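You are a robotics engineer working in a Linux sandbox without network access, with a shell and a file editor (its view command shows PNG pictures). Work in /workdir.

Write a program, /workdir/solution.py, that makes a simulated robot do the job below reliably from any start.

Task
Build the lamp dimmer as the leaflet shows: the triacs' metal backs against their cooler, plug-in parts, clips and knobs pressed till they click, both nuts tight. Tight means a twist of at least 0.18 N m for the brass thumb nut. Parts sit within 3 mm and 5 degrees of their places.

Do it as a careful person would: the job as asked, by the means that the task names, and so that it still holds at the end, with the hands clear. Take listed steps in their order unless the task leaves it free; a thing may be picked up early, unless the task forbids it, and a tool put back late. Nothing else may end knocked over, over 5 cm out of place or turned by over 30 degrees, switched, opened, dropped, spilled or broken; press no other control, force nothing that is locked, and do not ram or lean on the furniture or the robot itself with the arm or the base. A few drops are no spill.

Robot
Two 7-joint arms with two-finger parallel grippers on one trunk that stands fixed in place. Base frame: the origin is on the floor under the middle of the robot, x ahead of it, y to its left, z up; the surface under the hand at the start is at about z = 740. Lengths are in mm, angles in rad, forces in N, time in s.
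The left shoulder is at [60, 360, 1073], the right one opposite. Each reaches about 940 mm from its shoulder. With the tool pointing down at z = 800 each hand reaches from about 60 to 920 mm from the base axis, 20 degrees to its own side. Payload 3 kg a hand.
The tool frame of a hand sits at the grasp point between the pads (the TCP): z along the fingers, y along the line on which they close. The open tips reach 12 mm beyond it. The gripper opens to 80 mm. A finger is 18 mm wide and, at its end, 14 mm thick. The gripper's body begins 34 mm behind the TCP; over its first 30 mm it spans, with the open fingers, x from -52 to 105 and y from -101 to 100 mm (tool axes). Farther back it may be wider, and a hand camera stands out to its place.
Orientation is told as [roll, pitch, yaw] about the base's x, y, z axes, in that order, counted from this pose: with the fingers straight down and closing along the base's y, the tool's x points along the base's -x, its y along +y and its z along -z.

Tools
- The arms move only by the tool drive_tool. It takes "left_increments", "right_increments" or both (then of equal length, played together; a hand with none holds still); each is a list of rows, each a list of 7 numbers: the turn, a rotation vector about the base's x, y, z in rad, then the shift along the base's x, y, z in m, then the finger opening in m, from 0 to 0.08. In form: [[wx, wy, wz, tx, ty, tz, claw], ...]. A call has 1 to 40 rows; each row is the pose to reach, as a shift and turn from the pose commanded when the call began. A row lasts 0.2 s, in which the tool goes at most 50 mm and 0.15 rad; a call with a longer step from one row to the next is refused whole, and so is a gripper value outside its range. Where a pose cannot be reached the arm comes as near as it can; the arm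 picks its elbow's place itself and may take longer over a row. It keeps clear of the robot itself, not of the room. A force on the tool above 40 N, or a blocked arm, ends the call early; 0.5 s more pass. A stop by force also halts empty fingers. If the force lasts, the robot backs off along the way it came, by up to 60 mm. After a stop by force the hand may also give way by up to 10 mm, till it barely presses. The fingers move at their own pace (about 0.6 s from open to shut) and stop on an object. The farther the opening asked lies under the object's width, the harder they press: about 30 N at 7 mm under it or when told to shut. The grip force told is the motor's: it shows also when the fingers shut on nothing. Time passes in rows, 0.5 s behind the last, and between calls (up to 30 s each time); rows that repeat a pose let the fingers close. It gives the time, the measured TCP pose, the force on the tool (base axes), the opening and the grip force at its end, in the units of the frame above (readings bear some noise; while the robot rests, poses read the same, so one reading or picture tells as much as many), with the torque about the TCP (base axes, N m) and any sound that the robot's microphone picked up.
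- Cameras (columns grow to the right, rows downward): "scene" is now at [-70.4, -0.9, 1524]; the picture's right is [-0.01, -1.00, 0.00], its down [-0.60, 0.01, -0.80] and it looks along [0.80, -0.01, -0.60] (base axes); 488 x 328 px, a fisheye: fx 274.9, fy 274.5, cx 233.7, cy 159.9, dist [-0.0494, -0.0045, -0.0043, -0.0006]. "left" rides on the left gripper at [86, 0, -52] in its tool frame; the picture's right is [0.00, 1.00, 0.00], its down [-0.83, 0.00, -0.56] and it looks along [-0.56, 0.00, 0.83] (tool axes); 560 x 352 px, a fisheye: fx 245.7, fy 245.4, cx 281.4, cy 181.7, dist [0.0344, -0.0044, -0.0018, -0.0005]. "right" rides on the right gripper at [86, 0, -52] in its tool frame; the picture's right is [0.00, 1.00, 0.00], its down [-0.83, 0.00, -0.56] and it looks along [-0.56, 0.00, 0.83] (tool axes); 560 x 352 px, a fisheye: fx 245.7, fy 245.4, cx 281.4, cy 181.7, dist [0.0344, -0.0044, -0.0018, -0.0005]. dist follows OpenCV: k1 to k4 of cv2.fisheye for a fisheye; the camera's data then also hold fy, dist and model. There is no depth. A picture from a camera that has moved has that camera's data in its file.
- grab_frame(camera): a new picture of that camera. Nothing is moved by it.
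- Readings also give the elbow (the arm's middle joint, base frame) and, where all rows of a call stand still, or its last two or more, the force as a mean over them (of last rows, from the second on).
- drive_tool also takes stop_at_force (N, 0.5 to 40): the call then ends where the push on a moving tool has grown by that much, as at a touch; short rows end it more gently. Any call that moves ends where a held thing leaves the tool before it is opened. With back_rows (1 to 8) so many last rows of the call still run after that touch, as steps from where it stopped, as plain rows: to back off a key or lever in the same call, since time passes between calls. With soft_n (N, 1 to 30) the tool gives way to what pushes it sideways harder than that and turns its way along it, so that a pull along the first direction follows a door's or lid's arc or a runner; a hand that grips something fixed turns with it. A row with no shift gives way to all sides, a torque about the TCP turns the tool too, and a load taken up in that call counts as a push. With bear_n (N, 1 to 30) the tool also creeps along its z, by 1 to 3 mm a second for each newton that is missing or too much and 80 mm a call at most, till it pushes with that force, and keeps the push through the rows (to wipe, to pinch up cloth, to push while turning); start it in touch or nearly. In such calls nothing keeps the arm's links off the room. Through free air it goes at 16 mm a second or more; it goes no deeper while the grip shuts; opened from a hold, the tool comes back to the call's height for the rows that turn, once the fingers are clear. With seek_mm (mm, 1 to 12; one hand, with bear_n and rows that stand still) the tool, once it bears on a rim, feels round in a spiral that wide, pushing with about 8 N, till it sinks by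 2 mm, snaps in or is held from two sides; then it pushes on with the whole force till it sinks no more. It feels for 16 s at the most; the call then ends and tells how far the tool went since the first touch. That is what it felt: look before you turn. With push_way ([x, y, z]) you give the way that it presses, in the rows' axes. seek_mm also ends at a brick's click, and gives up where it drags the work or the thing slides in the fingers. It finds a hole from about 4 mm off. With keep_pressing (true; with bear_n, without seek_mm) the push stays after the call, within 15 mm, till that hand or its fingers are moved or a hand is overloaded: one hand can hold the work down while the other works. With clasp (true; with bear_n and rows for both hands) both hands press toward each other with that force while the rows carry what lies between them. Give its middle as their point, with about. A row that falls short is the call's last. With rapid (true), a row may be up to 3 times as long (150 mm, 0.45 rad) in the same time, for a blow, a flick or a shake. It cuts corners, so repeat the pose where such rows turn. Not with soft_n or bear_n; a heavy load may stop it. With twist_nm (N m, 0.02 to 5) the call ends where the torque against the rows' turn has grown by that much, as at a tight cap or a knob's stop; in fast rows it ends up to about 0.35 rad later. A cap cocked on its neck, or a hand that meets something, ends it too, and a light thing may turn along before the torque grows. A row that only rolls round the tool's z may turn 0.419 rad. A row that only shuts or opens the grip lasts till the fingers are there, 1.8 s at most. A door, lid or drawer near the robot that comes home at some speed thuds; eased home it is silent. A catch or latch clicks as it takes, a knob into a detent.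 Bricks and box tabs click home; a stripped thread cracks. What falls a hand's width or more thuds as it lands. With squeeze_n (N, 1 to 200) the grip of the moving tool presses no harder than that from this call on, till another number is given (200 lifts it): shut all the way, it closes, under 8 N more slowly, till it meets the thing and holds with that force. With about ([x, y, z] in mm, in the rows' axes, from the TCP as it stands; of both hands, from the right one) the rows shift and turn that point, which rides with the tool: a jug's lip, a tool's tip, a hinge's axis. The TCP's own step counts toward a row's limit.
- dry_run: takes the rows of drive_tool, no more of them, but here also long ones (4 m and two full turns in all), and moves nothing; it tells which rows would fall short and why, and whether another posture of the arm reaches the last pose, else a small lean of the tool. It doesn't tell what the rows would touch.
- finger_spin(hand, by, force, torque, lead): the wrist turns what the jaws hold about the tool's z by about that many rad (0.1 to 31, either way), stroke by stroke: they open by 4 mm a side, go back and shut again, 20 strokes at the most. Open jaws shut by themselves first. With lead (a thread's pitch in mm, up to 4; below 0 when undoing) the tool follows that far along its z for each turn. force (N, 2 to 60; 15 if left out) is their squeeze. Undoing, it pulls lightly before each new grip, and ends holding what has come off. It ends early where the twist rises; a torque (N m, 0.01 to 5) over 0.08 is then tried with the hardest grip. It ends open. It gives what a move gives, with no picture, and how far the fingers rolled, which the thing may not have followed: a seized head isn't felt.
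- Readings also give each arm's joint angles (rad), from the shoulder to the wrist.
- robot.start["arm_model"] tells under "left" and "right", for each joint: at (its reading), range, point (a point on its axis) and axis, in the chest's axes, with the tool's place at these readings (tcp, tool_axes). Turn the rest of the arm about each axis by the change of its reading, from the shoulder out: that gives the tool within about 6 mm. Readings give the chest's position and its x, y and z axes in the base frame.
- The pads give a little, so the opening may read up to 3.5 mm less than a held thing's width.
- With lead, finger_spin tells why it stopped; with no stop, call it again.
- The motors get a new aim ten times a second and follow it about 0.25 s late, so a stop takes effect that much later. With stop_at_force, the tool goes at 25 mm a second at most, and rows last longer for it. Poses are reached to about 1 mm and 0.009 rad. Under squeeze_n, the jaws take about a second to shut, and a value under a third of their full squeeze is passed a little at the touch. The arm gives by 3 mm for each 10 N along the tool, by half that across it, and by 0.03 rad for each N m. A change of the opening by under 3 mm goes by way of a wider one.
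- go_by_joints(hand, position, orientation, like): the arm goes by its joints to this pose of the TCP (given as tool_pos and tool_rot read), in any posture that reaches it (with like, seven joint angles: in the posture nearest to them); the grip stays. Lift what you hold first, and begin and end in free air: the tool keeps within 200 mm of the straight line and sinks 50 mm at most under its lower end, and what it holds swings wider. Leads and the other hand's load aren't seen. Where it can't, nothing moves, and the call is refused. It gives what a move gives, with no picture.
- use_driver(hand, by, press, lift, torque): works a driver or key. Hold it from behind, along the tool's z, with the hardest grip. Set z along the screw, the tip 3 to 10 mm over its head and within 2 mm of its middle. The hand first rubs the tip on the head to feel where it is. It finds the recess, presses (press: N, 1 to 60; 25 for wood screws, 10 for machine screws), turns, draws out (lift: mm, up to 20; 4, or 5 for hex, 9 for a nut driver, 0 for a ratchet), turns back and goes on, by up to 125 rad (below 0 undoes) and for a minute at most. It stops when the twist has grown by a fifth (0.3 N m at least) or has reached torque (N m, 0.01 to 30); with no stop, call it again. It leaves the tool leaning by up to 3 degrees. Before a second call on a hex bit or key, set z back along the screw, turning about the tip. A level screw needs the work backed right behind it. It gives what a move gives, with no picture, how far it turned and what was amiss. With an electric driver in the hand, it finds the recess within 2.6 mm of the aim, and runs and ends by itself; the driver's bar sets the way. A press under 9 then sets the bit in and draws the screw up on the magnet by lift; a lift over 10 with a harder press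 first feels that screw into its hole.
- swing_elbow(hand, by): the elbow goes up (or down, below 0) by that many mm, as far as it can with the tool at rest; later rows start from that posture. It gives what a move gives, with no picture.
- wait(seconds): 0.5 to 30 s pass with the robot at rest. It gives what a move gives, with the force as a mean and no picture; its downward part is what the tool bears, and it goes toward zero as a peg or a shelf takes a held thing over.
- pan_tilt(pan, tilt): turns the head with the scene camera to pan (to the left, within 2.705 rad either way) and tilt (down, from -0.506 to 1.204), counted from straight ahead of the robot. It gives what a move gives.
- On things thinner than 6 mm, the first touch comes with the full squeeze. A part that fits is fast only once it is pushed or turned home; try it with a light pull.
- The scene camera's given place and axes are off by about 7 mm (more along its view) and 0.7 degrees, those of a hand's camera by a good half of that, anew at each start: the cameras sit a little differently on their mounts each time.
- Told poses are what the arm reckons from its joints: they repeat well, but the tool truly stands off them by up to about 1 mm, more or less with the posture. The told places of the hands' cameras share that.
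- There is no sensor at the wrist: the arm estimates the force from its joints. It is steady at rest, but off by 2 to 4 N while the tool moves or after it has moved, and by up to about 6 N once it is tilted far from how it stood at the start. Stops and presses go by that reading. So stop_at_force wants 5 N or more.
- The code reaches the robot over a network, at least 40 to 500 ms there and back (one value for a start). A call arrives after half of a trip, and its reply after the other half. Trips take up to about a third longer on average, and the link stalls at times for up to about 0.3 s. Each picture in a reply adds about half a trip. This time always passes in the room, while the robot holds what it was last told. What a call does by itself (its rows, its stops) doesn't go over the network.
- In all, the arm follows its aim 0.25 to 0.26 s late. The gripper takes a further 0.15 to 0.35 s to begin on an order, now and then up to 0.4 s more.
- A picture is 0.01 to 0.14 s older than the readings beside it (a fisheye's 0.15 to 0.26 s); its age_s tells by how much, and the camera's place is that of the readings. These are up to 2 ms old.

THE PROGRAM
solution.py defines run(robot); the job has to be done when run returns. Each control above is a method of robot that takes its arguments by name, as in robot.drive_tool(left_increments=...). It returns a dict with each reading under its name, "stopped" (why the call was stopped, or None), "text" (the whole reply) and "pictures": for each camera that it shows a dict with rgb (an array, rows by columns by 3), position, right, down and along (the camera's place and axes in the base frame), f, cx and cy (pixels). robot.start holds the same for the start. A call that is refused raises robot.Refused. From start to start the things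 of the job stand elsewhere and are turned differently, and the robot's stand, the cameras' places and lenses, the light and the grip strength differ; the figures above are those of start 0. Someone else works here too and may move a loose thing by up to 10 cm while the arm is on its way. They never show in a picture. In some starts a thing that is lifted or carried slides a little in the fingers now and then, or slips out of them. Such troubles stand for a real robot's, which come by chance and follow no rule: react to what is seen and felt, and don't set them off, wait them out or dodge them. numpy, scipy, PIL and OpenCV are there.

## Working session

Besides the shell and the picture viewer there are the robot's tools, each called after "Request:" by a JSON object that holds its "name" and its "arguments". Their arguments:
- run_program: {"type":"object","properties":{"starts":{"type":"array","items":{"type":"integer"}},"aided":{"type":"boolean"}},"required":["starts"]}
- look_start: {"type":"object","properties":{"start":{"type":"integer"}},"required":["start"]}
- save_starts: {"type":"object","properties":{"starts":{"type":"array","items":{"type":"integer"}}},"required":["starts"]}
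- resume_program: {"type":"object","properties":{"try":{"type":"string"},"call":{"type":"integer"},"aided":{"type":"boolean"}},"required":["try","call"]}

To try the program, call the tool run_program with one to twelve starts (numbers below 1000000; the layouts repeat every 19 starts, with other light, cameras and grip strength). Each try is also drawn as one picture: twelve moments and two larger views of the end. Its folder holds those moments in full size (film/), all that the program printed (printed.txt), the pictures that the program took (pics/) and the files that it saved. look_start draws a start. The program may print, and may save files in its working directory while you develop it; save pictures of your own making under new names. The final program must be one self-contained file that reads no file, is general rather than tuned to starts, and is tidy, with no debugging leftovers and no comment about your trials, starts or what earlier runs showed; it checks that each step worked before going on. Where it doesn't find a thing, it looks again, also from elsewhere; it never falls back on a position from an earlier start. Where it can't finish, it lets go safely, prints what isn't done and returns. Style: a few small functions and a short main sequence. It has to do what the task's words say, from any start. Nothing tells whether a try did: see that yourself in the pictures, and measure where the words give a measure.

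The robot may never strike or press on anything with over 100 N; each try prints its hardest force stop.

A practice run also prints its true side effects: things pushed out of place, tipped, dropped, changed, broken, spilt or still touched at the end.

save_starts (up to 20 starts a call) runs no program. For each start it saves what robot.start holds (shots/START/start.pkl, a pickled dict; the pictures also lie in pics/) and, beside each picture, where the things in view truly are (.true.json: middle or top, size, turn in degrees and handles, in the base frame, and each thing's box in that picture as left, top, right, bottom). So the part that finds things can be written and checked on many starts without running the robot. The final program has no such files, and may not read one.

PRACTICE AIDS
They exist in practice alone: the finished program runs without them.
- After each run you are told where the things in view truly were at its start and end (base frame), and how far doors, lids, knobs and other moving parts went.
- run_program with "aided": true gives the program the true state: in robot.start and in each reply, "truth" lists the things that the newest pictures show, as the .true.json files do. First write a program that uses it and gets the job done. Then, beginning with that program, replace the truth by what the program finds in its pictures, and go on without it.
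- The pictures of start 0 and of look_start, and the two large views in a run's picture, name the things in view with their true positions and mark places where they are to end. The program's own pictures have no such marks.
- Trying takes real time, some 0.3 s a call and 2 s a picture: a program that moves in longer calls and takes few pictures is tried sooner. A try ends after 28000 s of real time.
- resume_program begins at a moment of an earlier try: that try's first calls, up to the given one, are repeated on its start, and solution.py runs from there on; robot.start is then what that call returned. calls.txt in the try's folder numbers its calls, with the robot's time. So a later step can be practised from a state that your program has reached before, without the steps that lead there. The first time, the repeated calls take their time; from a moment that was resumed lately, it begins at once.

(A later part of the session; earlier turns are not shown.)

```bash
cd /workdir; cat src/e_arm.py src/f_cell.py
```

```text
# ---------------------------------------------------------------- arms

DOWN = pose(axes=np.diag([-1., 1., -1.]))


class Arm:
    """One arm: its kinematics, its moves and its camera."""

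    def __init__(self, robot, side):
        self.robot, self.side, self.sign = robot, side, 1 if side == 'left' else -1
        model, chest = robot.start['arm_model'][side], pose(robot.start['chest position'], np.array(robot.start['chest axes']).T)
        self.zero, self.limits = np.array(model['at']), np.array(model['range'])
        self.pivots, self.axes = apply(chest, np.array(model['point'])), unit(np.array(model['axis']) @ chest[:3, :3].T)
        self.rest = chest @ pose(model['tcp'], np.array(model['tool_axes']).T)
        self.cross = np.cross(np.eye(3), self.axes[:, None])
        self.held, self.grip, self.heard_pop = None, np.eye(4), False
        self.read(robot.start)
        self.aim, self.opening = self.T, self.width
        self.mount, self.white = inv(self.T) @ camera_pose(robot.start['pictures'][side]), np.ones(3)

    def read(self, reply):
        def value(name):
            return np.array(reply[f'{self.side}_{name}'], float)
        self.reply, self.q, self.width = reply, value('joint angles'), float(value('width'))
        self.T = pose(value('tool_pos'), Rotation.from_euler('xyz', value('tool_rot')).as_matrix()) @ DOWN
        self.force, self.squeeze = value('ft_force'), float(value('grip_force'))
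        self.heard_pop |= 'pop' in reply.get('heard', '')
        if self.held:
            self.held.T = self.T @ self.grip
        return reply

    def frames(self, q):
        """For rows of joint angles: the tool's poses, the joints' places and their axes."""
        angle = (q - self.zero)[..., None, None]
        steps = np.zeros(q.shape + (4, 4))
        steps[..., :3, :3] = np.eye(3) + np.sin(angle) * self.cross + (1 - np.cos(angle)) * (self.cross @ self.cross)
        steps[..., :3, 3], steps[..., 3, 3] = self.pivots - (steps[..., :3, :3] @ self.pivots[..., None])[..., 0], 1
        for k in range(1, 7):
            steps[:, k] = steps[:, k - 1] @ steps[:, k]
        turns = steps[..., :3, :3]
        return steps[:, 6] @ self.rest, (turns @ self.pivots[..., None])[..., 0] + steps[..., :3, 3], (turns @ self.axes[..., None])[..., 0]

    def solve(self, poses, near=None):
        """Joint angles for each pose, with the elbow up, and a cost that is infinite out of reach."""
        seeds = np.array([[0, .3, 0, 1.8, 0, 1.2, roll] for roll in (-2.7, -.8, 1.1)])
        q = np.tile(seeds, (len(poses), 1)) if near is None else np.array(np.broadcast_to(near, (len(poses), 7)))
        goal = np.repeat(poses, len(q) // len(poses), 0)
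        low, high = self.limits[:, 0] + .2, self.limits[:, 1] - .2
        low[3] = .7
        liked, stiff = np.array([0, 0, 0, 2, 0, 1.1, -.8]), np.array([.05, .02, 1, .02, .05, .05, .01])
        for damping in np.geomspace(.02, 2e-5, 22):
            tool, pivots, axes = self.frames(q)
            twist = np.cross(tool[:, :3, :3], goal[:, :3, :3], axis=1).sum(2) / 2
            miss = np.c_[(goal[:, :3, 3] - tool[:, :3, 3]) / 300, unit(twist) * np.radians(apart(tool, goal)[1])[:, None]]
            slopes = np.concatenate([np.cross(axes, tool[:, None, :3, 3] - pivots) / 300, axes], 2)
            over = q - np.clip(q, low + .15, high - .15)
            weight = damping * (stiff + .2 + 20 * (over != 0))
            pull = damping * (stiff * (liked - q) - 20 * over)
            step = np.linalg.solve(slopes @ slopes.swapaxes(1, 2) + weight[:, None] * np.eye(7),
                                   slopes @ miss[..., None] + pull[..., None])[..., 0]
            q = np.clip(q + step * np.minimum(1, .5 / (np.abs(step).max(1, keepdims=True) + 1e-9)), low, high)
        mm, degrees = apart(self.frames(q)[0], goal)
        cost = np.abs(q[:, 2]) + .1 * np.abs(q - self.q).sum(1) + 3 * np.abs(q - np.clip(q, low + .25, high - .25)).sum(1)
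        cost = np.where((mm < 1.5) & (degrees < .5), cost, np.inf).reshape(len(poses), -1)
        row, best = np.arange(len(poses)), cost.argmin(1)
        return q.reshape(len(poses), -1, 7)[row, best], cost[row, best]

    def links(self, q):
        """Poses of balls that cover the arm from the elbow to the wrist."""
        pivots = self.frames(q)[1]
        places = pivots[:, 3, None] + (pivots[:, 5] - pivots[:, 3])[:, None] * np.linspace(0, 1, 6)[:, None]
        return nudge(np.concatenate([places, 0 * places], 2).reshape(-1, 6))

    def body(self):
        """The hand and the arm as things."""
        return [Thing(hand(round(self.width * 2) / 2), self.T)] + [Thing(LINK, T) for T in self.links(self.q[None])]

    def room(self, q, things, limit=25., tools=None, load=True):
        """How far the hand, its load and the arm stay from the things at rows of joint angles."""
        tools = self.frames(q)[0] if tools is None else tools
        gap = np.minimum(gaps(hand(round(self.width)), tools, things, limit),
                         gaps(LINK, self.links(q), things, limit).reshape(len(q), -1).min(1))
        if self.held and load:
            gap = np.minimum(gap, gaps(self.held.shape, tools @ self.grip, things, limit))
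        return gap

    def swing(self, q, T=None, splits=3):
        """Goes to a posture by the joints; where that is refused, in shorter stretches and at last by rows."""
        way = np.linspace(self.q, q, 9)
        tools = self.frames(way)[0]
        T = tools[-1] if T is None else T
        with warnings.catch_warnings():
            warnings.simplefilter('ignore')
            angles = Rotation.from_matrix((T @ DOWN)[:3, :3]).as_euler('xyz')
        try:
            self.read(self.robot.go_by_joints(hand=self.side, position=T[:3, 3].tolist(),
                                              orientation=angles.tolist(), like=q.tolist()))
            self.aim = T
        except self.robot.Refused:
            if splits and np.abs(q - self.q).max() > .9:
                self.swing(way[4], None, splits - 1)
                return self.swing(q, T, splits - 1)
            self.move(*tools[1:-1], T, pace=30, rest=1)
        if self.reply['stopped'] or apart(self.T, T)[0] > 10:
            self.aim = self.T
            raise Trouble(f'the {self.side} arm did not get there: {self.reply["stopped"] or "it fell short"}')

    def move(self, *poses, opening=None, pace=35., rest=0, **options):
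        """Drives the tool along straight lines through the poses; returns the reply."""
        self.opening = self.opening if opening is None else float(np.clip(opening, 0, 80))
        start, path = self.aim, [self.aim]
        for T in poses:
            last = path[-1]
            spin = Rotation.from_matrix(T[:3, :3] @ last[:3, :3].T).as_rotvec()
            count = int(max(norm(T[:3, 3] - last[:3, 3]) / pace, norm(spin) / .12)) + 1
            path += [pose(last[:3, 3] + (T[:3, 3] - last[:3, 3]) * k, Rotation.from_rotvec(spin * k).as_matrix() @ last[:3, :3])
                     for k in np.arange(1, count + 1) / count]
        rows = [[*Rotation.from_matrix(T[:3, :3] @ start[:3, :3].T).as_rotvec().tolist(),
                 *((T[:3, 3] - start[:3, 3]) / 1000).tolist(), self.opening / 1000]
                for T in (path[1:] or path) + path[-1:] * rest]
        if len(rows) > 40:
            raise Trouble('the way is too long for one move')
        reply = self.read(self.robot.drive_tool(**{f'{self.side}_increments': rows}, **options))
        gave_way = reply['stopped'] or 'bear_n' in options or 'soft_n' in options or apart(self.T, path[-1])[0] > 8
        self.aim = self.T if gave_way else path[-1]
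        return reply

    def steer(self, T, **options):
        """Goes straight to a pose and takes up what the arm falls short of it."""
        for _ in range(3):
            self.move(T @ inv(self.T) @ self.aim, pace=15, rest=1, **options)
            mm, degrees = apart(self.T, T)
            if self.reply['stopped'] or mm < .2 and degrees < .3:
                break
        return self.reply

    def look(self, hands):
        picture = self.robot.grab_frame(camera=self.side)['pictures'][self.side]
        view = View(picture, self.T @ self.mount, hands, self.white)
        view.arm, view.tool = self, self.T
        return view


def camera_pose(picture):
    u, _, v = np.linalg.svd(np.array([picture['right'], picture['down'], picture['along']]).T)
    return pose(picture['position'], u @ v)


# ---------------------------------------------------------------- the work place

class Cell:
    """The two arms and all that is known to stand on the bench."""

    def __init__(self, robot):
        self.robot, self.arms = robot, [Arm(robot, 'left'), Arm(robot, 'right')]
        self.kit, self.ground = np.eye(4), None
        self.fixed, self.leaflet, self.built, self.loose = [], [], [], []

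    def set_kit(self, T):
        self.kit, self.fixed = T, [Thing(shape, T) for shape in (KIT, TABLE, WALL, *HOLDERS)]

    def things(self, *left_out):
        return [t for t in self.fixed + self.leaflet + self.built + self.loose if t not in left_out]

    def open_seats(self, kind):
        board = self.built[0].T if self.built else self.kit @ shift(z=21.6)
        return [board @ seat for seat in kind.seats
                if not any(part.kind is kind and apart(part.T, board @ seat)[0] < 10 for part in self.built)]

    def other(self, arm):
        return self.arms[1 - self.arms.index(arm)]

    def obstacles(self, arm):
        return self.things(arm.held) + self.other(arm).body()

    def look(self, arm):
        return arm.look(arm.body()[:1] + self.other(arm).body())

    def home(self, arm):
        return shift(430, 350 * arm.sign, 1030) @ DOWN

    def is_parked(self, arm):
        return norm((arm.T - self.home(arm))[:2, 3]) < 10 and arm.T[2, 3] > 1020

    def park(self, arm):
        if not self.is_parked(arm):
            self.travel(arm, self.home(arm))

    def travel(self, arm, T, q=None):
        """Takes the hand through free air to a pose, by a way that is clear; a parked arm makes way for it."""
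        if q is None:
            q, cost = (a[0] for a in arm.solve(T[None]))
            if np.isinf(cost):
                raise Trouble(f'a pose is out of reach of the {arm.side} arm')
        other = self.other(arm)
        if self.is_parked(other) and other.T[2, 3] < 1200 and arm.room(np.linspace(arm.q, q, 9), other.body(), 50).min() < 50:
            self.travel(other, shift(z=370) @ self.home(other))
        things = self.obstacles(arm)
        first, last = arm.room(np.array([arm.q, q]), things, 18)
        for route in self.routes(arm, T, q) if last > -1 else []:
            stops = [arm.q, *route, q]
            path = np.vstack([np.linspace(a, b, int(np.abs(b - a) @ [40, 40, 25, 30, 12, 12, 6]) + 2) for a, b in zip(stops, stops[1:])])
            places = arm.frames(path)[0][:, :3, 3]
            needed = np.minimum(first + np.clip(norm(places - places[0]) - 15, 0, None) / 12,
                                last + np.clip(norm(places - places[-1]) - 15, 0, None) / 12)
            if (arm.room(path, things, 18) >= np.minimum(needed, 18) - 1.5).all():
                for stop in route:
                    arm.swing(stop)
                return arm.swing(q, T)
        raise Trouble(f'no clear way for the {arm.side} arm')

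    def routes(self, arm, T, q):
        """Lists of stops on the way, from the straight way to wide detours."""
        yield []
        home = arm.solve(self.home(arm)[None])[0][0]
        for lift, back, away in ((70, 0, 0), (0, 0, 70), (140, 40, 0), (60, 120, 0), (80, 0, 120), (220, 100, 0)):
            raised = [shift(*unit(arm.pivots[0, :2] - P[:2, 3]) * back, lift) @ P @ shift(z=-away) for P in (arm.T, T)]
            first, last = arm.solve(np.array(raised), np.array([arm.q, q]))[0]
            yield from ([first], [last], [first, last], [first, home, last])

    def viewpoint(self, arm, target, near, seen=(), along=(0, 0, 0), avoid=()):
        """A pose from which the camera sees the target points well, unlike the views seen, and along a line."""
        centre = target.mean(0)
        tools = VIEW_TURNS.copy()
        sight = (tools @ arm.mount)[:, :3, :3] @ VIEW_SPOTS[:, :, None]
        distance = VIEW_RANGES * near
        tools[:, :3, 3] = centre - sight[..., 0] * distance[:, None] - tools[:, :3, :3] @ arm.mount[:3, 3]
        cost = 2.5 * np.log(VIEW_RANGES) + apart(tools, arm.T)[1] / 150 + 2 * (1 - VIEW_SPOTS[:, 2]) + (1 + tools[:, 2, 2])
        cost -= 4 * np.abs(sight[..., 0] @ along)
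        for view in seen:
            cost += 4 * np.clip((sight[..., 0] @ unit(centre - view.eye)) ** 2 - .35, 0, 1)
        eyes = np.repeat((tools @ arm.mount)[:, :3, 3], len(target), 0)
        rays = np.tile(target, (len(tools), 1)) - eyes
        walls = [Thing(COVER_WALLS, part.T) for part in self.loose if part.shape is COVER]
        hidden = cast(self.obstacles(arm) + walls, eyes, unit(rays))[0] < norm(rays) - 2
        cost += 5 * hidden.reshape(len(tools), -1).mean(1)
        things, best = self.obstacles(arm) + list(avoid), (np.inf,)
        for chunk in np.array_split(np.argsort(cost), len(cost) // 60):
            chunk = chunk[gaps(hand(round(arm.width)), tools[chunk], things, 20) >= 20] if cost[chunk[0]] + 1.5 < best[0] else []
            if len(chunk):
                q, strain = arm.solve(tools[chunk])
                strain += (45 - arm.room(q, self.other(arm).body(), 45)) / 12
                total = np.where(arm.room(q, things, 20) >= 18, cost[chunk] + strain, np.inf)
                if total.min() < best[0]:
                    best = total.min(), tools[chunk[total.argmin()]], q[total.argmin()]
        if np.isinf(best[0]):
            raise Trouble('no place to look from')
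        return best[1:]


VIEW_TURNS, VIEW_SPOTS, VIEW_RANGES = (np.array(column) for column in zip(*[
    (turn('z', yaw) @ turn('y', pitch) @ DOWN, unit(np.array([across, down, 1])), far)
    for yaw in range(0, 360, 30) for pitch in (-35, -15, 5, 25) for across in (-.5, 0, .5) for down in (-.35, .05)
    for far in (1, 1.25, 1.55, 1.9, 2.3, 2.8)]))


# ---------------------------------------------------------------- first look round

def ground_map(views, T, xs, ys, value):
    """The mean over the views of a value of the colours, on a grid in the plane z = 0 of a frame."""
    points = apply(T, np.stack([*np.meshgrid(xs, ys, indexing='ij'), np.zeros((len(xs), len(ys)))], -1))
    total, count = 0, 1e-3
    for view in views:
        pixels = view.project(points)
        total, count = total + value(view.colours(pixels)) * view.shows(pixels), count + view.shows(pixels)
    return total / count


def blueness(rgb):
    return np.clip(np.log((np.abs(rgb[..., 2]) + 8) / (np.abs(rgb[..., 0]) + 8)), -.3, .7)


def find_pale(views, T, xs, ys, yaws, outside):
    """The pose, in a plane, at which pale turns into the table's blue along an outline.

    outside(points) tells how far points lie outside of the outline."""
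    blue = cv2.GaussianBlur(ground_map(views, T, xs, ys, blueness).astype(np.float32), None, 1.5)
    grid = np.stack(np.meshgrid(np.arange(-420., 421, 4), np.arange(-420., 421, 4), indexing='ij'), -1)
    best = []
    for yaw in yaws:
        far = outside(grid @ turn('z', yaw)[:2, :2])
        rim = np.sign(far) * (np.abs(far) < 26)
        answer = cv2.filter2D(blue - blue.mean(), -1, rim.astype(np.float32), borderType=cv2.BORDER_CONSTANT)
        i, j = np.unravel_index(answer.argmax(), answer.shape)
        best.append((answer.max(), xs[i], ys[j], yaw))
    _, x, y, yaw = max(best)
    return T @ shift(x, y) @ turn('z', yaw)


def find_kit(views):
    return find_pale(views, shift(z=748), np.arange(150., 1200, 4), np.arange(-750., 750, 4), range(-114, -65, 3),
                     lambda p: (np.abs(p) - [380, 150]).max(-1))


def find_leaflet(views, kit):
    return find_pale(views, kit @ shift(z=-8), np.arange(-500., 500, 4), np.arange(156., 480, 4), range(-30, 31, 2),
                     lambda p: np.maximum(np.abs(p[..., 0]) - 210, -p[..., 1]) + 99 * (p[..., 1] > 50))


def balance(cell, arm, views):
    """Scales the camera's colours so that the mat is white."""
    points = apply(cell.kit, np.array([(x, y, 0.) for x in range(-360, 361, 15) for y in range(-135, 136, 15) if abs(x) > 130 or abs(y) > 95]))
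    seen = np.vstack([view.colours(view.project(points)[None])[0][view.shows(view.project(points))] for view in views])
    light = np.argsort(seen.sum(1))[int(.5 * len(seen)):int(.9 * len(seen))]
    arm.white = np.median(seen[light], 0)
    for view in views:
        view.rgb /= arm.white.astype(np.float32)


def centre_on_pads(arm, views):
    """Shifts the camera's mount till the pads fall on what is dark in all its pictures."""
    steps = np.array(list(itertools.product(np.arange(-15, 15.1, 1.5), repeat=3)))
    score = 0
    for view in views:
        pads = Thing(view.hands[0].shape, np.eye(4))
        camera, view.T = view.T, arm.mount
        point, _, normal, contrast = outline(view, pads, [], 80)
        view.T = camera
        pixels = view.pixels(apply(inv(arm.mount), point) - steps[:, None])
        light = View.colours(view, (pixels + 2 * normal)).mean(-1) - View.colours(view, (pixels - 2 * normal)).mean(-1)
        score = score + np.clip(light, -.3, .3) @ np.sign(contrast.mean(1))
    arm.mount = arm.mount @ shift(*steps[score.argmax()])


def calibrate(cell, views):
    """Finds the kit's pose and how the cameras sit, from the edges of the kit and of the fingers."""
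    def placed(step):
        return cell.kit @ nudge(step[:6]), [arm.mount @ nudge(s) for arm, s in zip(cell.arms, step[6:].reshape(2, 6))]

    def sights(step):
        (kit, mounts), rows = placed(step), []
        for view in views:
            camera, kit_things = view.tool @ mounts[cell.arms.index(view.arm)], [Thing(KIT, kit), Thing(TABLE, kit)]
            rows += [(view, camera, kit_things[0], kit_things[1:] + view.hands), (view, camera, view.hands[0], kit_things)]
        return rows

    for spread, reaches in (([10, 10, 1, 1e-6, 1e-6, .03] + ([1.5] * 3 + [.01] * 3) * 2, (12, 9, 6, 4)),
                            ([3, 3, 1, 1e-6, 1e-6, .01] + ([2] * 3 + [.01] * 3) * 2, (3, 3, 2, 2))):
        step, evidence = adjust(sights, spread, reaches)
        kit, (cell.arms[0].mount, cell.arms[1].mount) = placed(step)
        cell.set_kit(kit)
    for view in views:
        view.T = view.tool @ view.arm.mount
    return evidence.mean()


def sweep(cell, arm, shifted=0):
    """Pictures from above of the arm's half of the bench, with the fingers at several openings."""
    cell.park(cell.other(arm))
    views = []
    for x, y, yaw, opening in ((360, -210, 0, 80), (380, -50, 0, 80), (200, -40, 0, 55), (170, -210, 0, 55),
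                               (0, -150, 0, 30), (110, -20, 75, 80)):
        eye = apply(cell.kit, np.array([[-arm.sign * (x + shifted), y + shifted, 225.]]))[0]
        tools = np.array([turn('z', -arm.sign * yaw) @ turn('y', pitch) @ DOWN for pitch in (8, 0, -8, -16, -24)])
        tools[:, :3, 3] = eye - tools[:, :3, :3] @ arm.mount[:3, 3]
        q, cost = arm.solve(tools)
        good = np.flatnonzero(np.isfinite(cost) & (arm.room(q, cell.obstacles(arm)) > 15))
        if len(good):
            if abs(opening - arm.opening) > 1:
                arm.move(opening=opening)
            cell.travel(arm, tools[good[0]], q[good[0]])
            views.append(cell.look(arm))
    return views


def get_bearings(cell):
    """Finds the kit and calibrates the cameras; returns pictures of the whole bench."""
    start = cell.robot.start['pictures']
    first = [View(picture, camera_pose(picture), [], np.ones(3)) for picture in start.values()]
    cell.set_kit(find_kit(first))
    cell.leaflet = [Thing(LEAFLET, cell.kit @ shift(x, 180, -8)) for x in (-400, 0, 400)]
    views = []
    for arm in cell.arms:
        own = sweep(cell, arm)
        balance(cell, arm, own)
        centre_on_pads(arm, own)
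        views += own
    if calibrate(cell, views) < .3:
        raise Trouble('the kit is not where the pictures seemed to show it')
    cell.leaflet, cell.ground = [Thing(LEAFLET, find_leaflet(views, cell.kit))], Ground(cell.kit)
    return views
```

```bash
cd /workdir; cat src/a_geom.py src/b_shapes.py
```

```text
"""Builds the lamp dimmer of the leaflet with two arms.

Every part is known as a few coloured convex solids. Parts are found by their colours and measured by
their edges in the pictures of the hand cameras. Grips are chosen for clearance and reach, and a part
that lies on its side is passed from hand to hand. Lengths are in mm, poses are 4 x 4 matrices.
"""
import copy
import functools
import itertools
import warnings

import cv2
import numpy as np
from scipy.spatial import ConvexHull, cKDTree
from scipy.spatial.transform import Rotation

RANDOM = np.random.default_rng(0)
ATTEMPTS = 10


class Trouble(Exception):
    """A step did not work out."""


# ---------------------------------------------------------------- poses

def pose(place=(0, 0, 0), axes=np.eye(3)):
    T = np.eye(4)
    T[:3, :3], T[:3, 3] = axes, place
    return T


def shift(x=0, y=0, z=0):
    return pose((x, y, z))


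def turn(axis, degrees):
    return pose(axes=Rotation.from_euler(axis, degrees, degrees=True).as_matrix())


def nudge(step):
    """The poses for steps of three shifts and a rotation vector."""
    step = np.asarray(step, float)
    T = np.zeros(step.shape[:-1] + (4, 4))
    T[..., :3, :3] = Rotation.from_rotvec(step[..., 3:]).as_matrix()
    T[..., :3, 3], T[..., 3, 3] = step[..., :3], 1
    return T


def inv(T):
    return np.linalg.inv(T)


def apply(T, points):
    return points @ np.swapaxes(T[..., :3, :3], -1, -2) + T[..., None, :3, 3]


def norm(v):
    return np.sqrt(np.einsum('...i,...i->...', v, v))


def unit(v):
    return v / np.maximum(norm(v), 1e-9)[..., None]


def apart(A, B):
    """The distance in mm and the angle in degrees between two poses."""
    cosine = (np.einsum('...ij,...ij->...', A[..., :3, :3], B[..., :3, :3]) - 1) / 2
    return norm(A[..., :3, 3] - B[..., :3, 3]), np.degrees(np.arccos(np.clip(cosine, -1, 1)))


def upright(T):
    """The nearest pose whose z axis points straight up or down."""
    axis = np.cross(T[:3, 2], [0, 0, np.sign(T[2, 2])])
    return pose(T[:3, 3], Rotation.from_rotvec(unit(axis) * np.arcsin(min(norm(axis), 1))).as_matrix() @ T[:3, :3])


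def directions(count):
    """Unit vectors spread evenly over the sphere."""
    z, around = 1 - (2 * np.arange(count) + 1) / count, np.arange(count) * 2.39996
    return np.c_[np.sqrt(1 - z * z) * np.cos(around), np.sqrt(1 - z * z) * np.sin(around), z]


def frame(z):
    """A turn that takes the z axis to a direction."""
    x = unit(np.cross([.1, .9, .3] if abs(z[1]) < .7 * norm(z) else [.9, .1, .3], z))
    return pose(axes=np.c_[x, np.cross(unit(z), x), unit(z)])


# ---------------------------------------------------------------- solids

SIGHTS = directions(150)


class Solid:
    """The convex hull of some corners, in one colour. Faint solids are not used for measuring."""

    def __init__(self, corners, colour, faint=False):
        self.corners, self.colour, self.faint = np.array(corners, float), colour, faint
        hull = ConvexHull(self.corners)
        self.planes = np.unique(hull.equations.round(5) + 0., axis=0)
        self.middle = (self.corners.min(0) + self.corners.max(0)) / 2
        self.radius = norm(self.corners - self.middle).max()
        self.triangles, self.normals = self.corners[hull.simplices], hull.equations[:, :3]
        self.edges = [(*self.corners[np.delete(hull.simplices[i], k)], self.normals[i], self.normals[j])
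                      for i, others in enumerate(hull.neighbors) for k, j in enumerate(others)
                      if j > i and self.normals[i] @ self.normals[j] < .9999]

    def distance(self, points):
        """About how far points lie outside; below zero inside."""
        return (self.planes[:, :3] @ points.T + self.planes[:, 3:]).max(0)

    def moved(self, T):
        return Solid(apply(T, self.corners), self.colour, self.faint)

    def entry(self, origin, rays):
        """How far the rays run till they enter; infinite where they miss or start close by."""
        slope = self.planes[:, :3] @ rays.T + 1e-12
        run = -(self.planes[:, :3] @ np.atleast_2d(origin).T + self.planes[:, 3:]) / slope
        enter, leave = np.where(slope < 0, run, -np.inf).max(0), np.where(slope > 0, run, np.inf).min(0)
        return np.where((enter < leave) & (enter > 20), enter, np.inf)


def box(x, y, width, depth, low, high, colour, faint=False):
    return Solid(list(itertools.product((x - width / 2, x + width / 2), (y - depth / 2, y + depth / 2), (low, high))),
                 colour, faint)


def drum(x, y, diameter, low, high, colour, faint=False):
    around = np.linspace(0, 2 * np.pi, 20 if diameter > 10 and not faint else 12, endpoint=False)
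    return Solid([(x + diameter / 2 * np.cos(a), y + diameter / 2 * np.sin(a), z) for a in around for z in (low, high)],
                 colour, faint)


class Shape:
    """Solids in one frame, with sample points on their edges and faces."""

    def __init__(self, solids, spacing=1.5):
        self.solids, self.spacing = solids, spacing
        self.corners = np.vstack([s.corners for s in solids])
        self.middle = (self.corners.min(0) + self.corners.max(0)) / 2
        self.radius = norm(self.corners - self.middle).max()
        self.edges = self.dotted([s for s in solids if not s.faint], spacing)
        self.wire = self.dotted(solids, max(spacing, 3))[:, 0]

    @staticmethod
    def dotted(solids, spacing):
        """Points along the edges, each with its edge's direction and the normals of the two faces."""
        a, b, left, right = np.array([edge for s in solids for edge in s.edges]).reshape(-1, 4, 3).swapaxes(0, 1)
        count = np.ceil(norm(b - a) / spacing).astype(int)
        edge = np.repeat(np.arange(len(count)), count)
        share = (np.arange(len(edge)) - (np.cumsum(count) - count)[edge] + .5) / count[edge]
        return np.stack([a[edge] + (b - a)[edge] * share[:, None], unit(b - a)[edge], left[edge], right[edge]], 1)

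    def unhidden(self, points, slack):
        """Which points can be seen along each line of sight."""
        depth = self.cast((points + 300 * SIGHTS[:, None]).reshape(-1, 3), np.repeat(-SIGHTS, len(points), 0))[0]
        return depth.reshape(len(SIGHTS), -1) > 300 - slack

    def skin(self):
        """Points on the faces, their colours, and the area that each shows to each line of sight."""
        solids = [s for s in self.solids if s.colour != 'glass']
        areas = [norm(np.cross(*(s.triangles[:, 1:] - s.triangles[:, :1]).swapaxes(0, 1))) / 2 for s in solids]
        shares, rows = np.array([area.sum() ** .5 for area in areas]), []
        for solid, area, count in zip(solids, areas, np.ceil(300 * shares / shares.sum()).astype(int)):
            face = np.searchsorted(np.cumsum(area), (np.arange(count) + .5) / count * area.sum())
            a, b = np.sqrt((np.arange(count) * .7549 + .5) % 1), (np.arange(count) * .5698 + .5) % 1
            point = np.einsum('kn,nkc->nc', [1 - a, a * (1 - b), a * b], solid.triangles[face])
            rows.append(np.c_[point, solid.normals[face] * area.sum() / count, np.full(count, COLOUR[solid.colour])])
        point, normal, colour = np.split(np.vstack(rows), [3, 6], 1)
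        shown = np.clip(SIGHTS @ normal.T, 0, None) * self.unhidden(point, .01)
        used = shown.any(0)
        return point[used], colour[used, 0].astype(np.int32), shown[:, used].astype(np.float32)

    def rims(self):
        """Points on the edges, their directions, and the length that each shows to each line of sight."""
        solids = [s for s in self.solids if s.colour != 'glass']
        point, tangent, left, right = self.dotted(solids, self.spacing).swapaxes(0, 1)
        faces_a, faces_b, sharp = SIGHTS @ left.T > 0, SIGHTS @ right.T > 0, (left * right).sum(1) < .8
        shown = np.where(faces_a != faces_b, 1, .6 * faces_a * sharp) * np.sqrt(1.0001 - (SIGHTS @ tangent.T) ** 2)
        used = np.flatnonzero(shown.any(0))
        stride = len(used) // 300 + 1
        used = used[::stride]
        shown = shown[:, used] * self.unhidden(point[used], .3) * self.spacing * stride
        return point[used], tangent[used], shown.astype(np.float32)

    def cast(self, origin, rays):
        """The distance and the colour of what each ray meets first; glass lets rays pass."""
        depth, colour = np.full(len(rays), np.inf), np.full(len(rays), COLOUR['unknown'])
        for solid in self.solids:
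            offset = solid.middle - origin
            along = (offset * rays).sum(-1) if offset.ndim > 1 else rays @ offset
            near = np.flatnonzero((offset * offset).sum(-1) - along * along < solid.radius ** 2)
            if len(near) and solid.colour != 'glass':
                run = solid.entry(origin[near] if origin.ndim > 1 else origin, rays[near])
                first = run < depth[near]
                depth[near[first]], colour[near[first]] = run[first], COLOUR[solid.colour]
        return depth, colour


class Thing:
    """A shape at a pose."""

    def __init__(self, shape, T):
        self.shape, self.T = shape, T

    @property
    def middle(self):
        return self.T[:3, :3] @ self.shape.middle + self.T[:3, 3]


def cast(things, origin, rays):
    """The distance and the colour of what each ray meets first among the things."""
    depth, colour = np.full(len(rays), np.inf), np.full(len(rays), COLOUR['unknown'])
    for thing in things:
        offset = thing.middle - origin
        along = (offset * rays).sum(-1) if offset.ndim > 1 else rays @ offset
        near = np.flatnonzero((offset * offset).sum(-1) - along * along < thing.shape.radius ** 2)
        if len(near):
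            start = ((origin[near] if origin.ndim > 1 else origin) - thing.T[:3, 3]) @ thing.T[:3, :3]
            run, met = thing.shape.cast(start, rays[near] @ thing.T[:3, :3])
            first = run < depth[near]
            depth[near[first]], colour[near[first]] = run[first], met[first]
    return depth, colour


def gaps(shape, poses, things, limit=8.):
    """How far the shape stays from the things at each of its poses, up to a limit; below zero it cuts in."""
    gap = np.full(len(poses), float(limit))
    corners = apply(poses, shape.corners)
    low, high = corners.min((0, 1)) - limit, corners.max((0, 1)) + limit
    things = [t for t in things if norm(t.middle - np.clip(t.middle, low, high)) < t.shape.radius]
    wire = np.vstack([apply(t.T, t.shape.wire) for t in things] + [np.zeros((0, 3))]).astype(np.float32)
    back = inv(poses)
    for solid in shape.solids if len(wire) else []:
        span = apply(poses, solid.corners)
        lows, highs = span.min(1) - limit, span.max(1) + limit
        near = wire[((wire > lows.min(0)) & (wire < highs.max(0))).all(1)]
        if len(near):
            rows = np.flatnonzero(((highs > near.min(0)) & (lows < near.max(0))).all(1))
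            rows = rows[cKDTree((lows + highs)[rows]).indices] if len(rows) > 16 else rows
            for chunk in np.split(rows, range(16, len(rows), 16)) if len(rows) else []:
                points = near[((near > lows[chunk].min(0)) & (near < highs[chunk].max(0))).all(1)]
                planes = (solid.planes @ back[chunk]).astype(np.float32)
                gap[chunk] = np.minimum(gap[chunk], (planes[..., :3] @ points.T + planes[..., 3:]).max(1).min(1, initial=limit))
    owner = np.repeat(np.arange(len(poses)), len(shape.corners))
    for thing in things:
        points = apply(inv(thing.T), corners.reshape(-1, 3))
        near = np.flatnonzero(((points > thing.shape.corners.min(0) - limit)
                               & (points < thing.shape.corners.max(0) + limit)).all(1))
        for solid in thing.shape.solids if len(near) else []:
            np.minimum.at(gap, owner[near], solid.distance(points[near]))
    return gap


# ---------------------------------------------------------------- what things look like
# Each material's red, green and blue where the mat is 1, 1, 1, and how far it strays from them in
# brightness, in red against blue and in green (a triangular root of the covariance of the logarithms).

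TINTS = dict(
    unknown=(.6, .6, .6, .8, 0, .3, 0, 0, .2),
    glass=(.6, .6, .6, .8, 0, .3, 0, 0, .2),
    pin=(.6, .6, .6, .8, 0, .3, 0, 0, .2),
    metal=(.62, .61, .60, .31, .016, .063, -.030, -.021, .041),
    mat=(.95, .95, .95, .17, .000, .021, .000, .000, .013),
    table=(.48, .65, .84, .18, -.002, .038, -.000, -.003, .014),
    pink=(.80, .53, .57, .43, -.018, .029, .004, -.009, .018),
    grey=(.50, .51, .54, .46, -.005, .029, -.002, .003, .015),
    dark=(.12, .13, .13, .45, -.119, .259, -.010, .032, .045),
    slate=(.28, .26, .27, .36, -.006, .066, .005, -.020, .026),
    black=(.18, .19, .19, .40, -.000, .048, -.003, .003, .021),
    blue=(.34, .41, .54, .39, .005, .050, -.001, .002, .016),
    green=(.28, .52, .37, .26, .017, .041, -.027, -.032, .033),
    white=(1.17, 1.14, 1.12, .26, -.015, .024, -.006, .003, .013),
    line=(1.05, .94, .57, .17, -.052, .105, -.018, .036, .015),
    yellow=(.89, .76, .33, .41, -.096, .140, -.038, .055, .017),
    red=(.85, .33, .30, .38, -.045, .100, .011, -.033, .018),
    brass=(1.02, .84, .45, .42, -.001, .094, -.006, .010, .019),
    coil=(.79, .62, .24, .32, -.075, .107, -.017, .033, .031),
    pad=(.23, .22, .23, .19, -.003, .034, .000, .000, .017),
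    hand=(.76, .77, .80, .21, -.002, .027, -.000, -.000, .013))
COLOUR = {name: k for k, name in enumerate(TINTS)}
TINT, SPREAD = np.split(np.array(list(TINTS.values()), np.float32), [3], 1)
BOTH = (-1, 1)

# The kit's frame lies on the mat under the base: x along the base, y to its back, z up.
KIT = Shape(
    [box(0, 0, 759, 298.6, -8, -.1, 'dark', faint=True), box(0, 0, 759, 298.6, -.1, 0, 'mat'), box(0, 0, 210.8, 141, 0, 11.8, 'grey')]
    + [solid for s in BOTH for solid in (box(0, 144.6 * s, 752, 3, -1, .02, 'line', faint=True),
                                         box(374.5 * s, 0, 3, 292, -1, .02, 'line', faint=True))]
    + [solid for s in BOTH for solid in (drum(85 * s, 0, 8.6, 12, 76.6, 'metal'), drum(85 * s, 0, 6, 76.6, 87.7, 'metal'),
                                         box(0, 61 * s, 100, 2, 12, 16, 'grey', faint=True))]
    + [solid for s in BOTH for t in BOTH for solid in (box(109.5 * s, 64.7 * t, 6, 25.6, 0, 7, 'grey'),
                                                       box(99.7 * s, 74.5 * t, 25.6, 6, 0, 7, 'grey'))]
    + [drum(x, y, 7.7, 12, 20, 'grey') for x, y in ((-70, -48), (70, -48), (-70, 48), (70, 48), (0, -27), (0, 8))], 3)
HOLDERS = [Shape([solid], 3) for solid in (
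    [box(x, -115, 26, 15.2, 0, 13.5, 'pink') for x in (160, 205)]
    + [box(x, -51.5, 14, 22, 0, 10, 'pink') for x in (263, 347)]
    + [box(x, -112, 16, 33.4, 0, 10.5, 'pink') for x in (-160, -210)]
    + [box(x, -115, 38, 15.4, 0, 10.5, 'pink') for x in (-270, -330)]
    + [box(-300, -58, 30.8, 15.8, 0, 10.5, 'pink')]
    + [box(x, -55, 15.4, 7.3, 0, 15.5, 'grey') for x in (160, 205)]
    + [drum(x, -115, 5, 0, 9, 'grey', faint=True) for x in (265, 325)]
    + [drum(x, -52, 4.5, 0, 6.5, 'grey', faint=True) for x in (-160, -220)]
    + [box(x, 70, 8, 100, 0, 10, 'grey') for x in (192, 328)])]
TABLE = Shape([box(0, 180, 1200, 760, -60, -8, 'table', faint=True)], 500)
WALL = Shape([box(810, 0, 400, 3000, -200, 1200, 'unknown', faint=True)], 500)
LEAFLET = Shape([Solid([(x, y, z) for x in (-210, 210) for y, z in ((0, 0), (101.6, 279), (200, 0))], 'unknown')], 8)

# The parts' frames lie as the kit's does once they are built in; z is 0 where they rest.
BOARD = Shape(
    [box(0, 0, 189.8, 119.8, -1.6, 0, 'green'), box(0, -43, 24.2, 10.3, 0, 9.1, 'white')]
    + [solid for s in BOTH for solid in (
        box(21 * s, -11, 31.8, 10.3, 0, 9.1, 'white'), box(58 * s, -4, 12.3, 27.2, 0, 9.1, 'white'),
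        box(22 * s, 26, 21.2, 9.2, 0, 14, 'white'), box(76 * s, 46, 21.6, 13.6, 0, 14.5, 'green'),
        drum(40 * s, -43, 17.8, 0, 17.5, 'metal'), drum(40 * s, -43, 6, 17.5, 73, 'metal'),
        drum(84.8 * s, 0, 13.8, 0, .1, 'brass'), drum(42 * s, 43.6, 8.5, 0, .1, 'brass'))], 3)
BOARD.wire = np.vstack([BOARD.wire, [(x, y, -.8) for x in range(-88, 89, 8) for y in range(-56, 57, 8)]])
TRIAC = Shape([box(0, 0, 15.6, 4.6, 0, 20.9, 'slate'), box(0, 2.3, 13.3, .2, .3, 20.6, 'metal')]
              + [box(x, 0, 1.2, .8, -12, 0, 'pin') for x in (-5.4, 0, 5.4)])
COOLER = Shape(
    [box(0, -10.5, 91.5, 2.7, 14.6, 35, 'black')]
    + [box(x * s, 1.5, 1.5, 21, 14.6, 31, 'black') for x in (3, 9, 34) for s in BOTH]
    + [solid for s in BOTH for solid in (box(41.9 * s, 1.5, 7.7, 21, 0, 31, 'black'), drum(42 * s, 2, 3.6, -7.5, 0, 'pin'))], 2)
CLIP = Shape([box(0, 0, 13.5, 5.3, 15.3, 25, 'blue'), box(0, 0, 14, 11.7, 13.8, 15.3, 'blue')]
             + [Solid([(x, y * s, z) for x in (-7, 7) for y, z in ((4.4, 14.3), (5.9, 14.3), (5.5, 0), (7, 0))], 'blue') for s in BOTH])
CHOKE = Shape([box(0, 0, 14.9, 27.7, 0, 3.2, 'black')]
              + [drum(0, 0, d, -x, x, colour).moved(shift(z=16.1) @ turn('y', 90)) for d, x, colour in ((24, 5, 'coil'), (10.7, 5.1, 'unknown'))]
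              + [box(0, 9 * s, 1.6, 1.6, -7.8, 0, 'pin') for s in BOTH])
CAPACITOR = Shape([box(0, 0, 25.8, 9.7, 0, 18.6, 'yellow')] + [box(11.25 * s, 0, 1.6, 1.6, -7.8, 0, 'pin') for s in BOTH])
FUSE = Shape([box(0, 0, 23.4, 9.6, 0, 17.6, 'red')] + [box(7.5 * s, 0, 1.6, 1.6, -7.8, 0, 'pin') for s in BOTH])
COVER = Shape([box(0, 0, 205, 135, 0, 67.8, 'glass'), box(0, 5, 67, 11.7, 83, 92.7, 'black')]
              + [solid for s in BOTH for solid in (box(30 * s, 5, 7, 11.7, 68, 83, 'black'),
                                                   box(40 * s, -22, 30, 8.2, 67.7, 67.9, 'white'))], 3)
COVER_WALLS = Shape([box(0, 0, 205, 135, 0, 66, 'unknown')], 500)
NUT = Shape([drum(0, 0, 25.6, 5.5, 15, 'brass'), drum(0, 0, 14, 0, 5.5, 'brass'), drum(0, 0, 6.7, -.1, 15.1, 'dark')])
KNOB = Shape([drum(0, 0, 22.4, 0, 16.5, 'black'), drum(0, 0, 17.2, 16.5, 16.9, 'white')])

# The hand in its tool frame; a finger's frame lies on the face of its pad.
TIP = [(x * s, z) for s in BOTH for x, z in ((8.8, -5.2), (8.8, 9.1), (5.7, 12.1))]
FINGER = [Solid([(x, y, z) for x, z in TIP for y in (0, 9.2)], 'pad'),
          Solid([(x, y, z) for x, z in TIP for y in (9.2, 14)], 'hand', faint=True),
          Solid([(9.5 * s, y, z) for s in BOTH for y, z in ((6, -5.2), (15, -5.2), (16, -22), (26, -22))], 'hand', faint=True),
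          box(0, 18, 21, 17, -34, -22, 'hand', faint=True)]
PALM = [Solid([(x * s, 101 * t, z) for s in BOTH for t in BOTH for x, z in ((18, -34), (21, -60), (31, -112))], 'hand', faint=True),
        box(-38, 0, 28, 32, -83, -43, 'hand', faint=True), box(87.5, 0, 35, 28, -85, -48, 'hand', faint=True),
        box(50, 0, 60, 28, -105, -78, 'hand', faint=True), box(0, 0, 150, 150, -168, -112, 'hand', faint=True),
        box(0, 0, 100, 100, -290, -168, 'hand', faint=True)]
LINK = Shape([Solid(directions(20) * 78, 'hand', faint=True)], 40)


@functools.lru_cache(maxsize=None)
def hand(width):
    """The whole hand at an opening."""
    return Shape([solid.moved(turn('z', side) @ shift(y=width / 2)) for side in (0, 180) for solid in FINGER] + PALM, 1)
```

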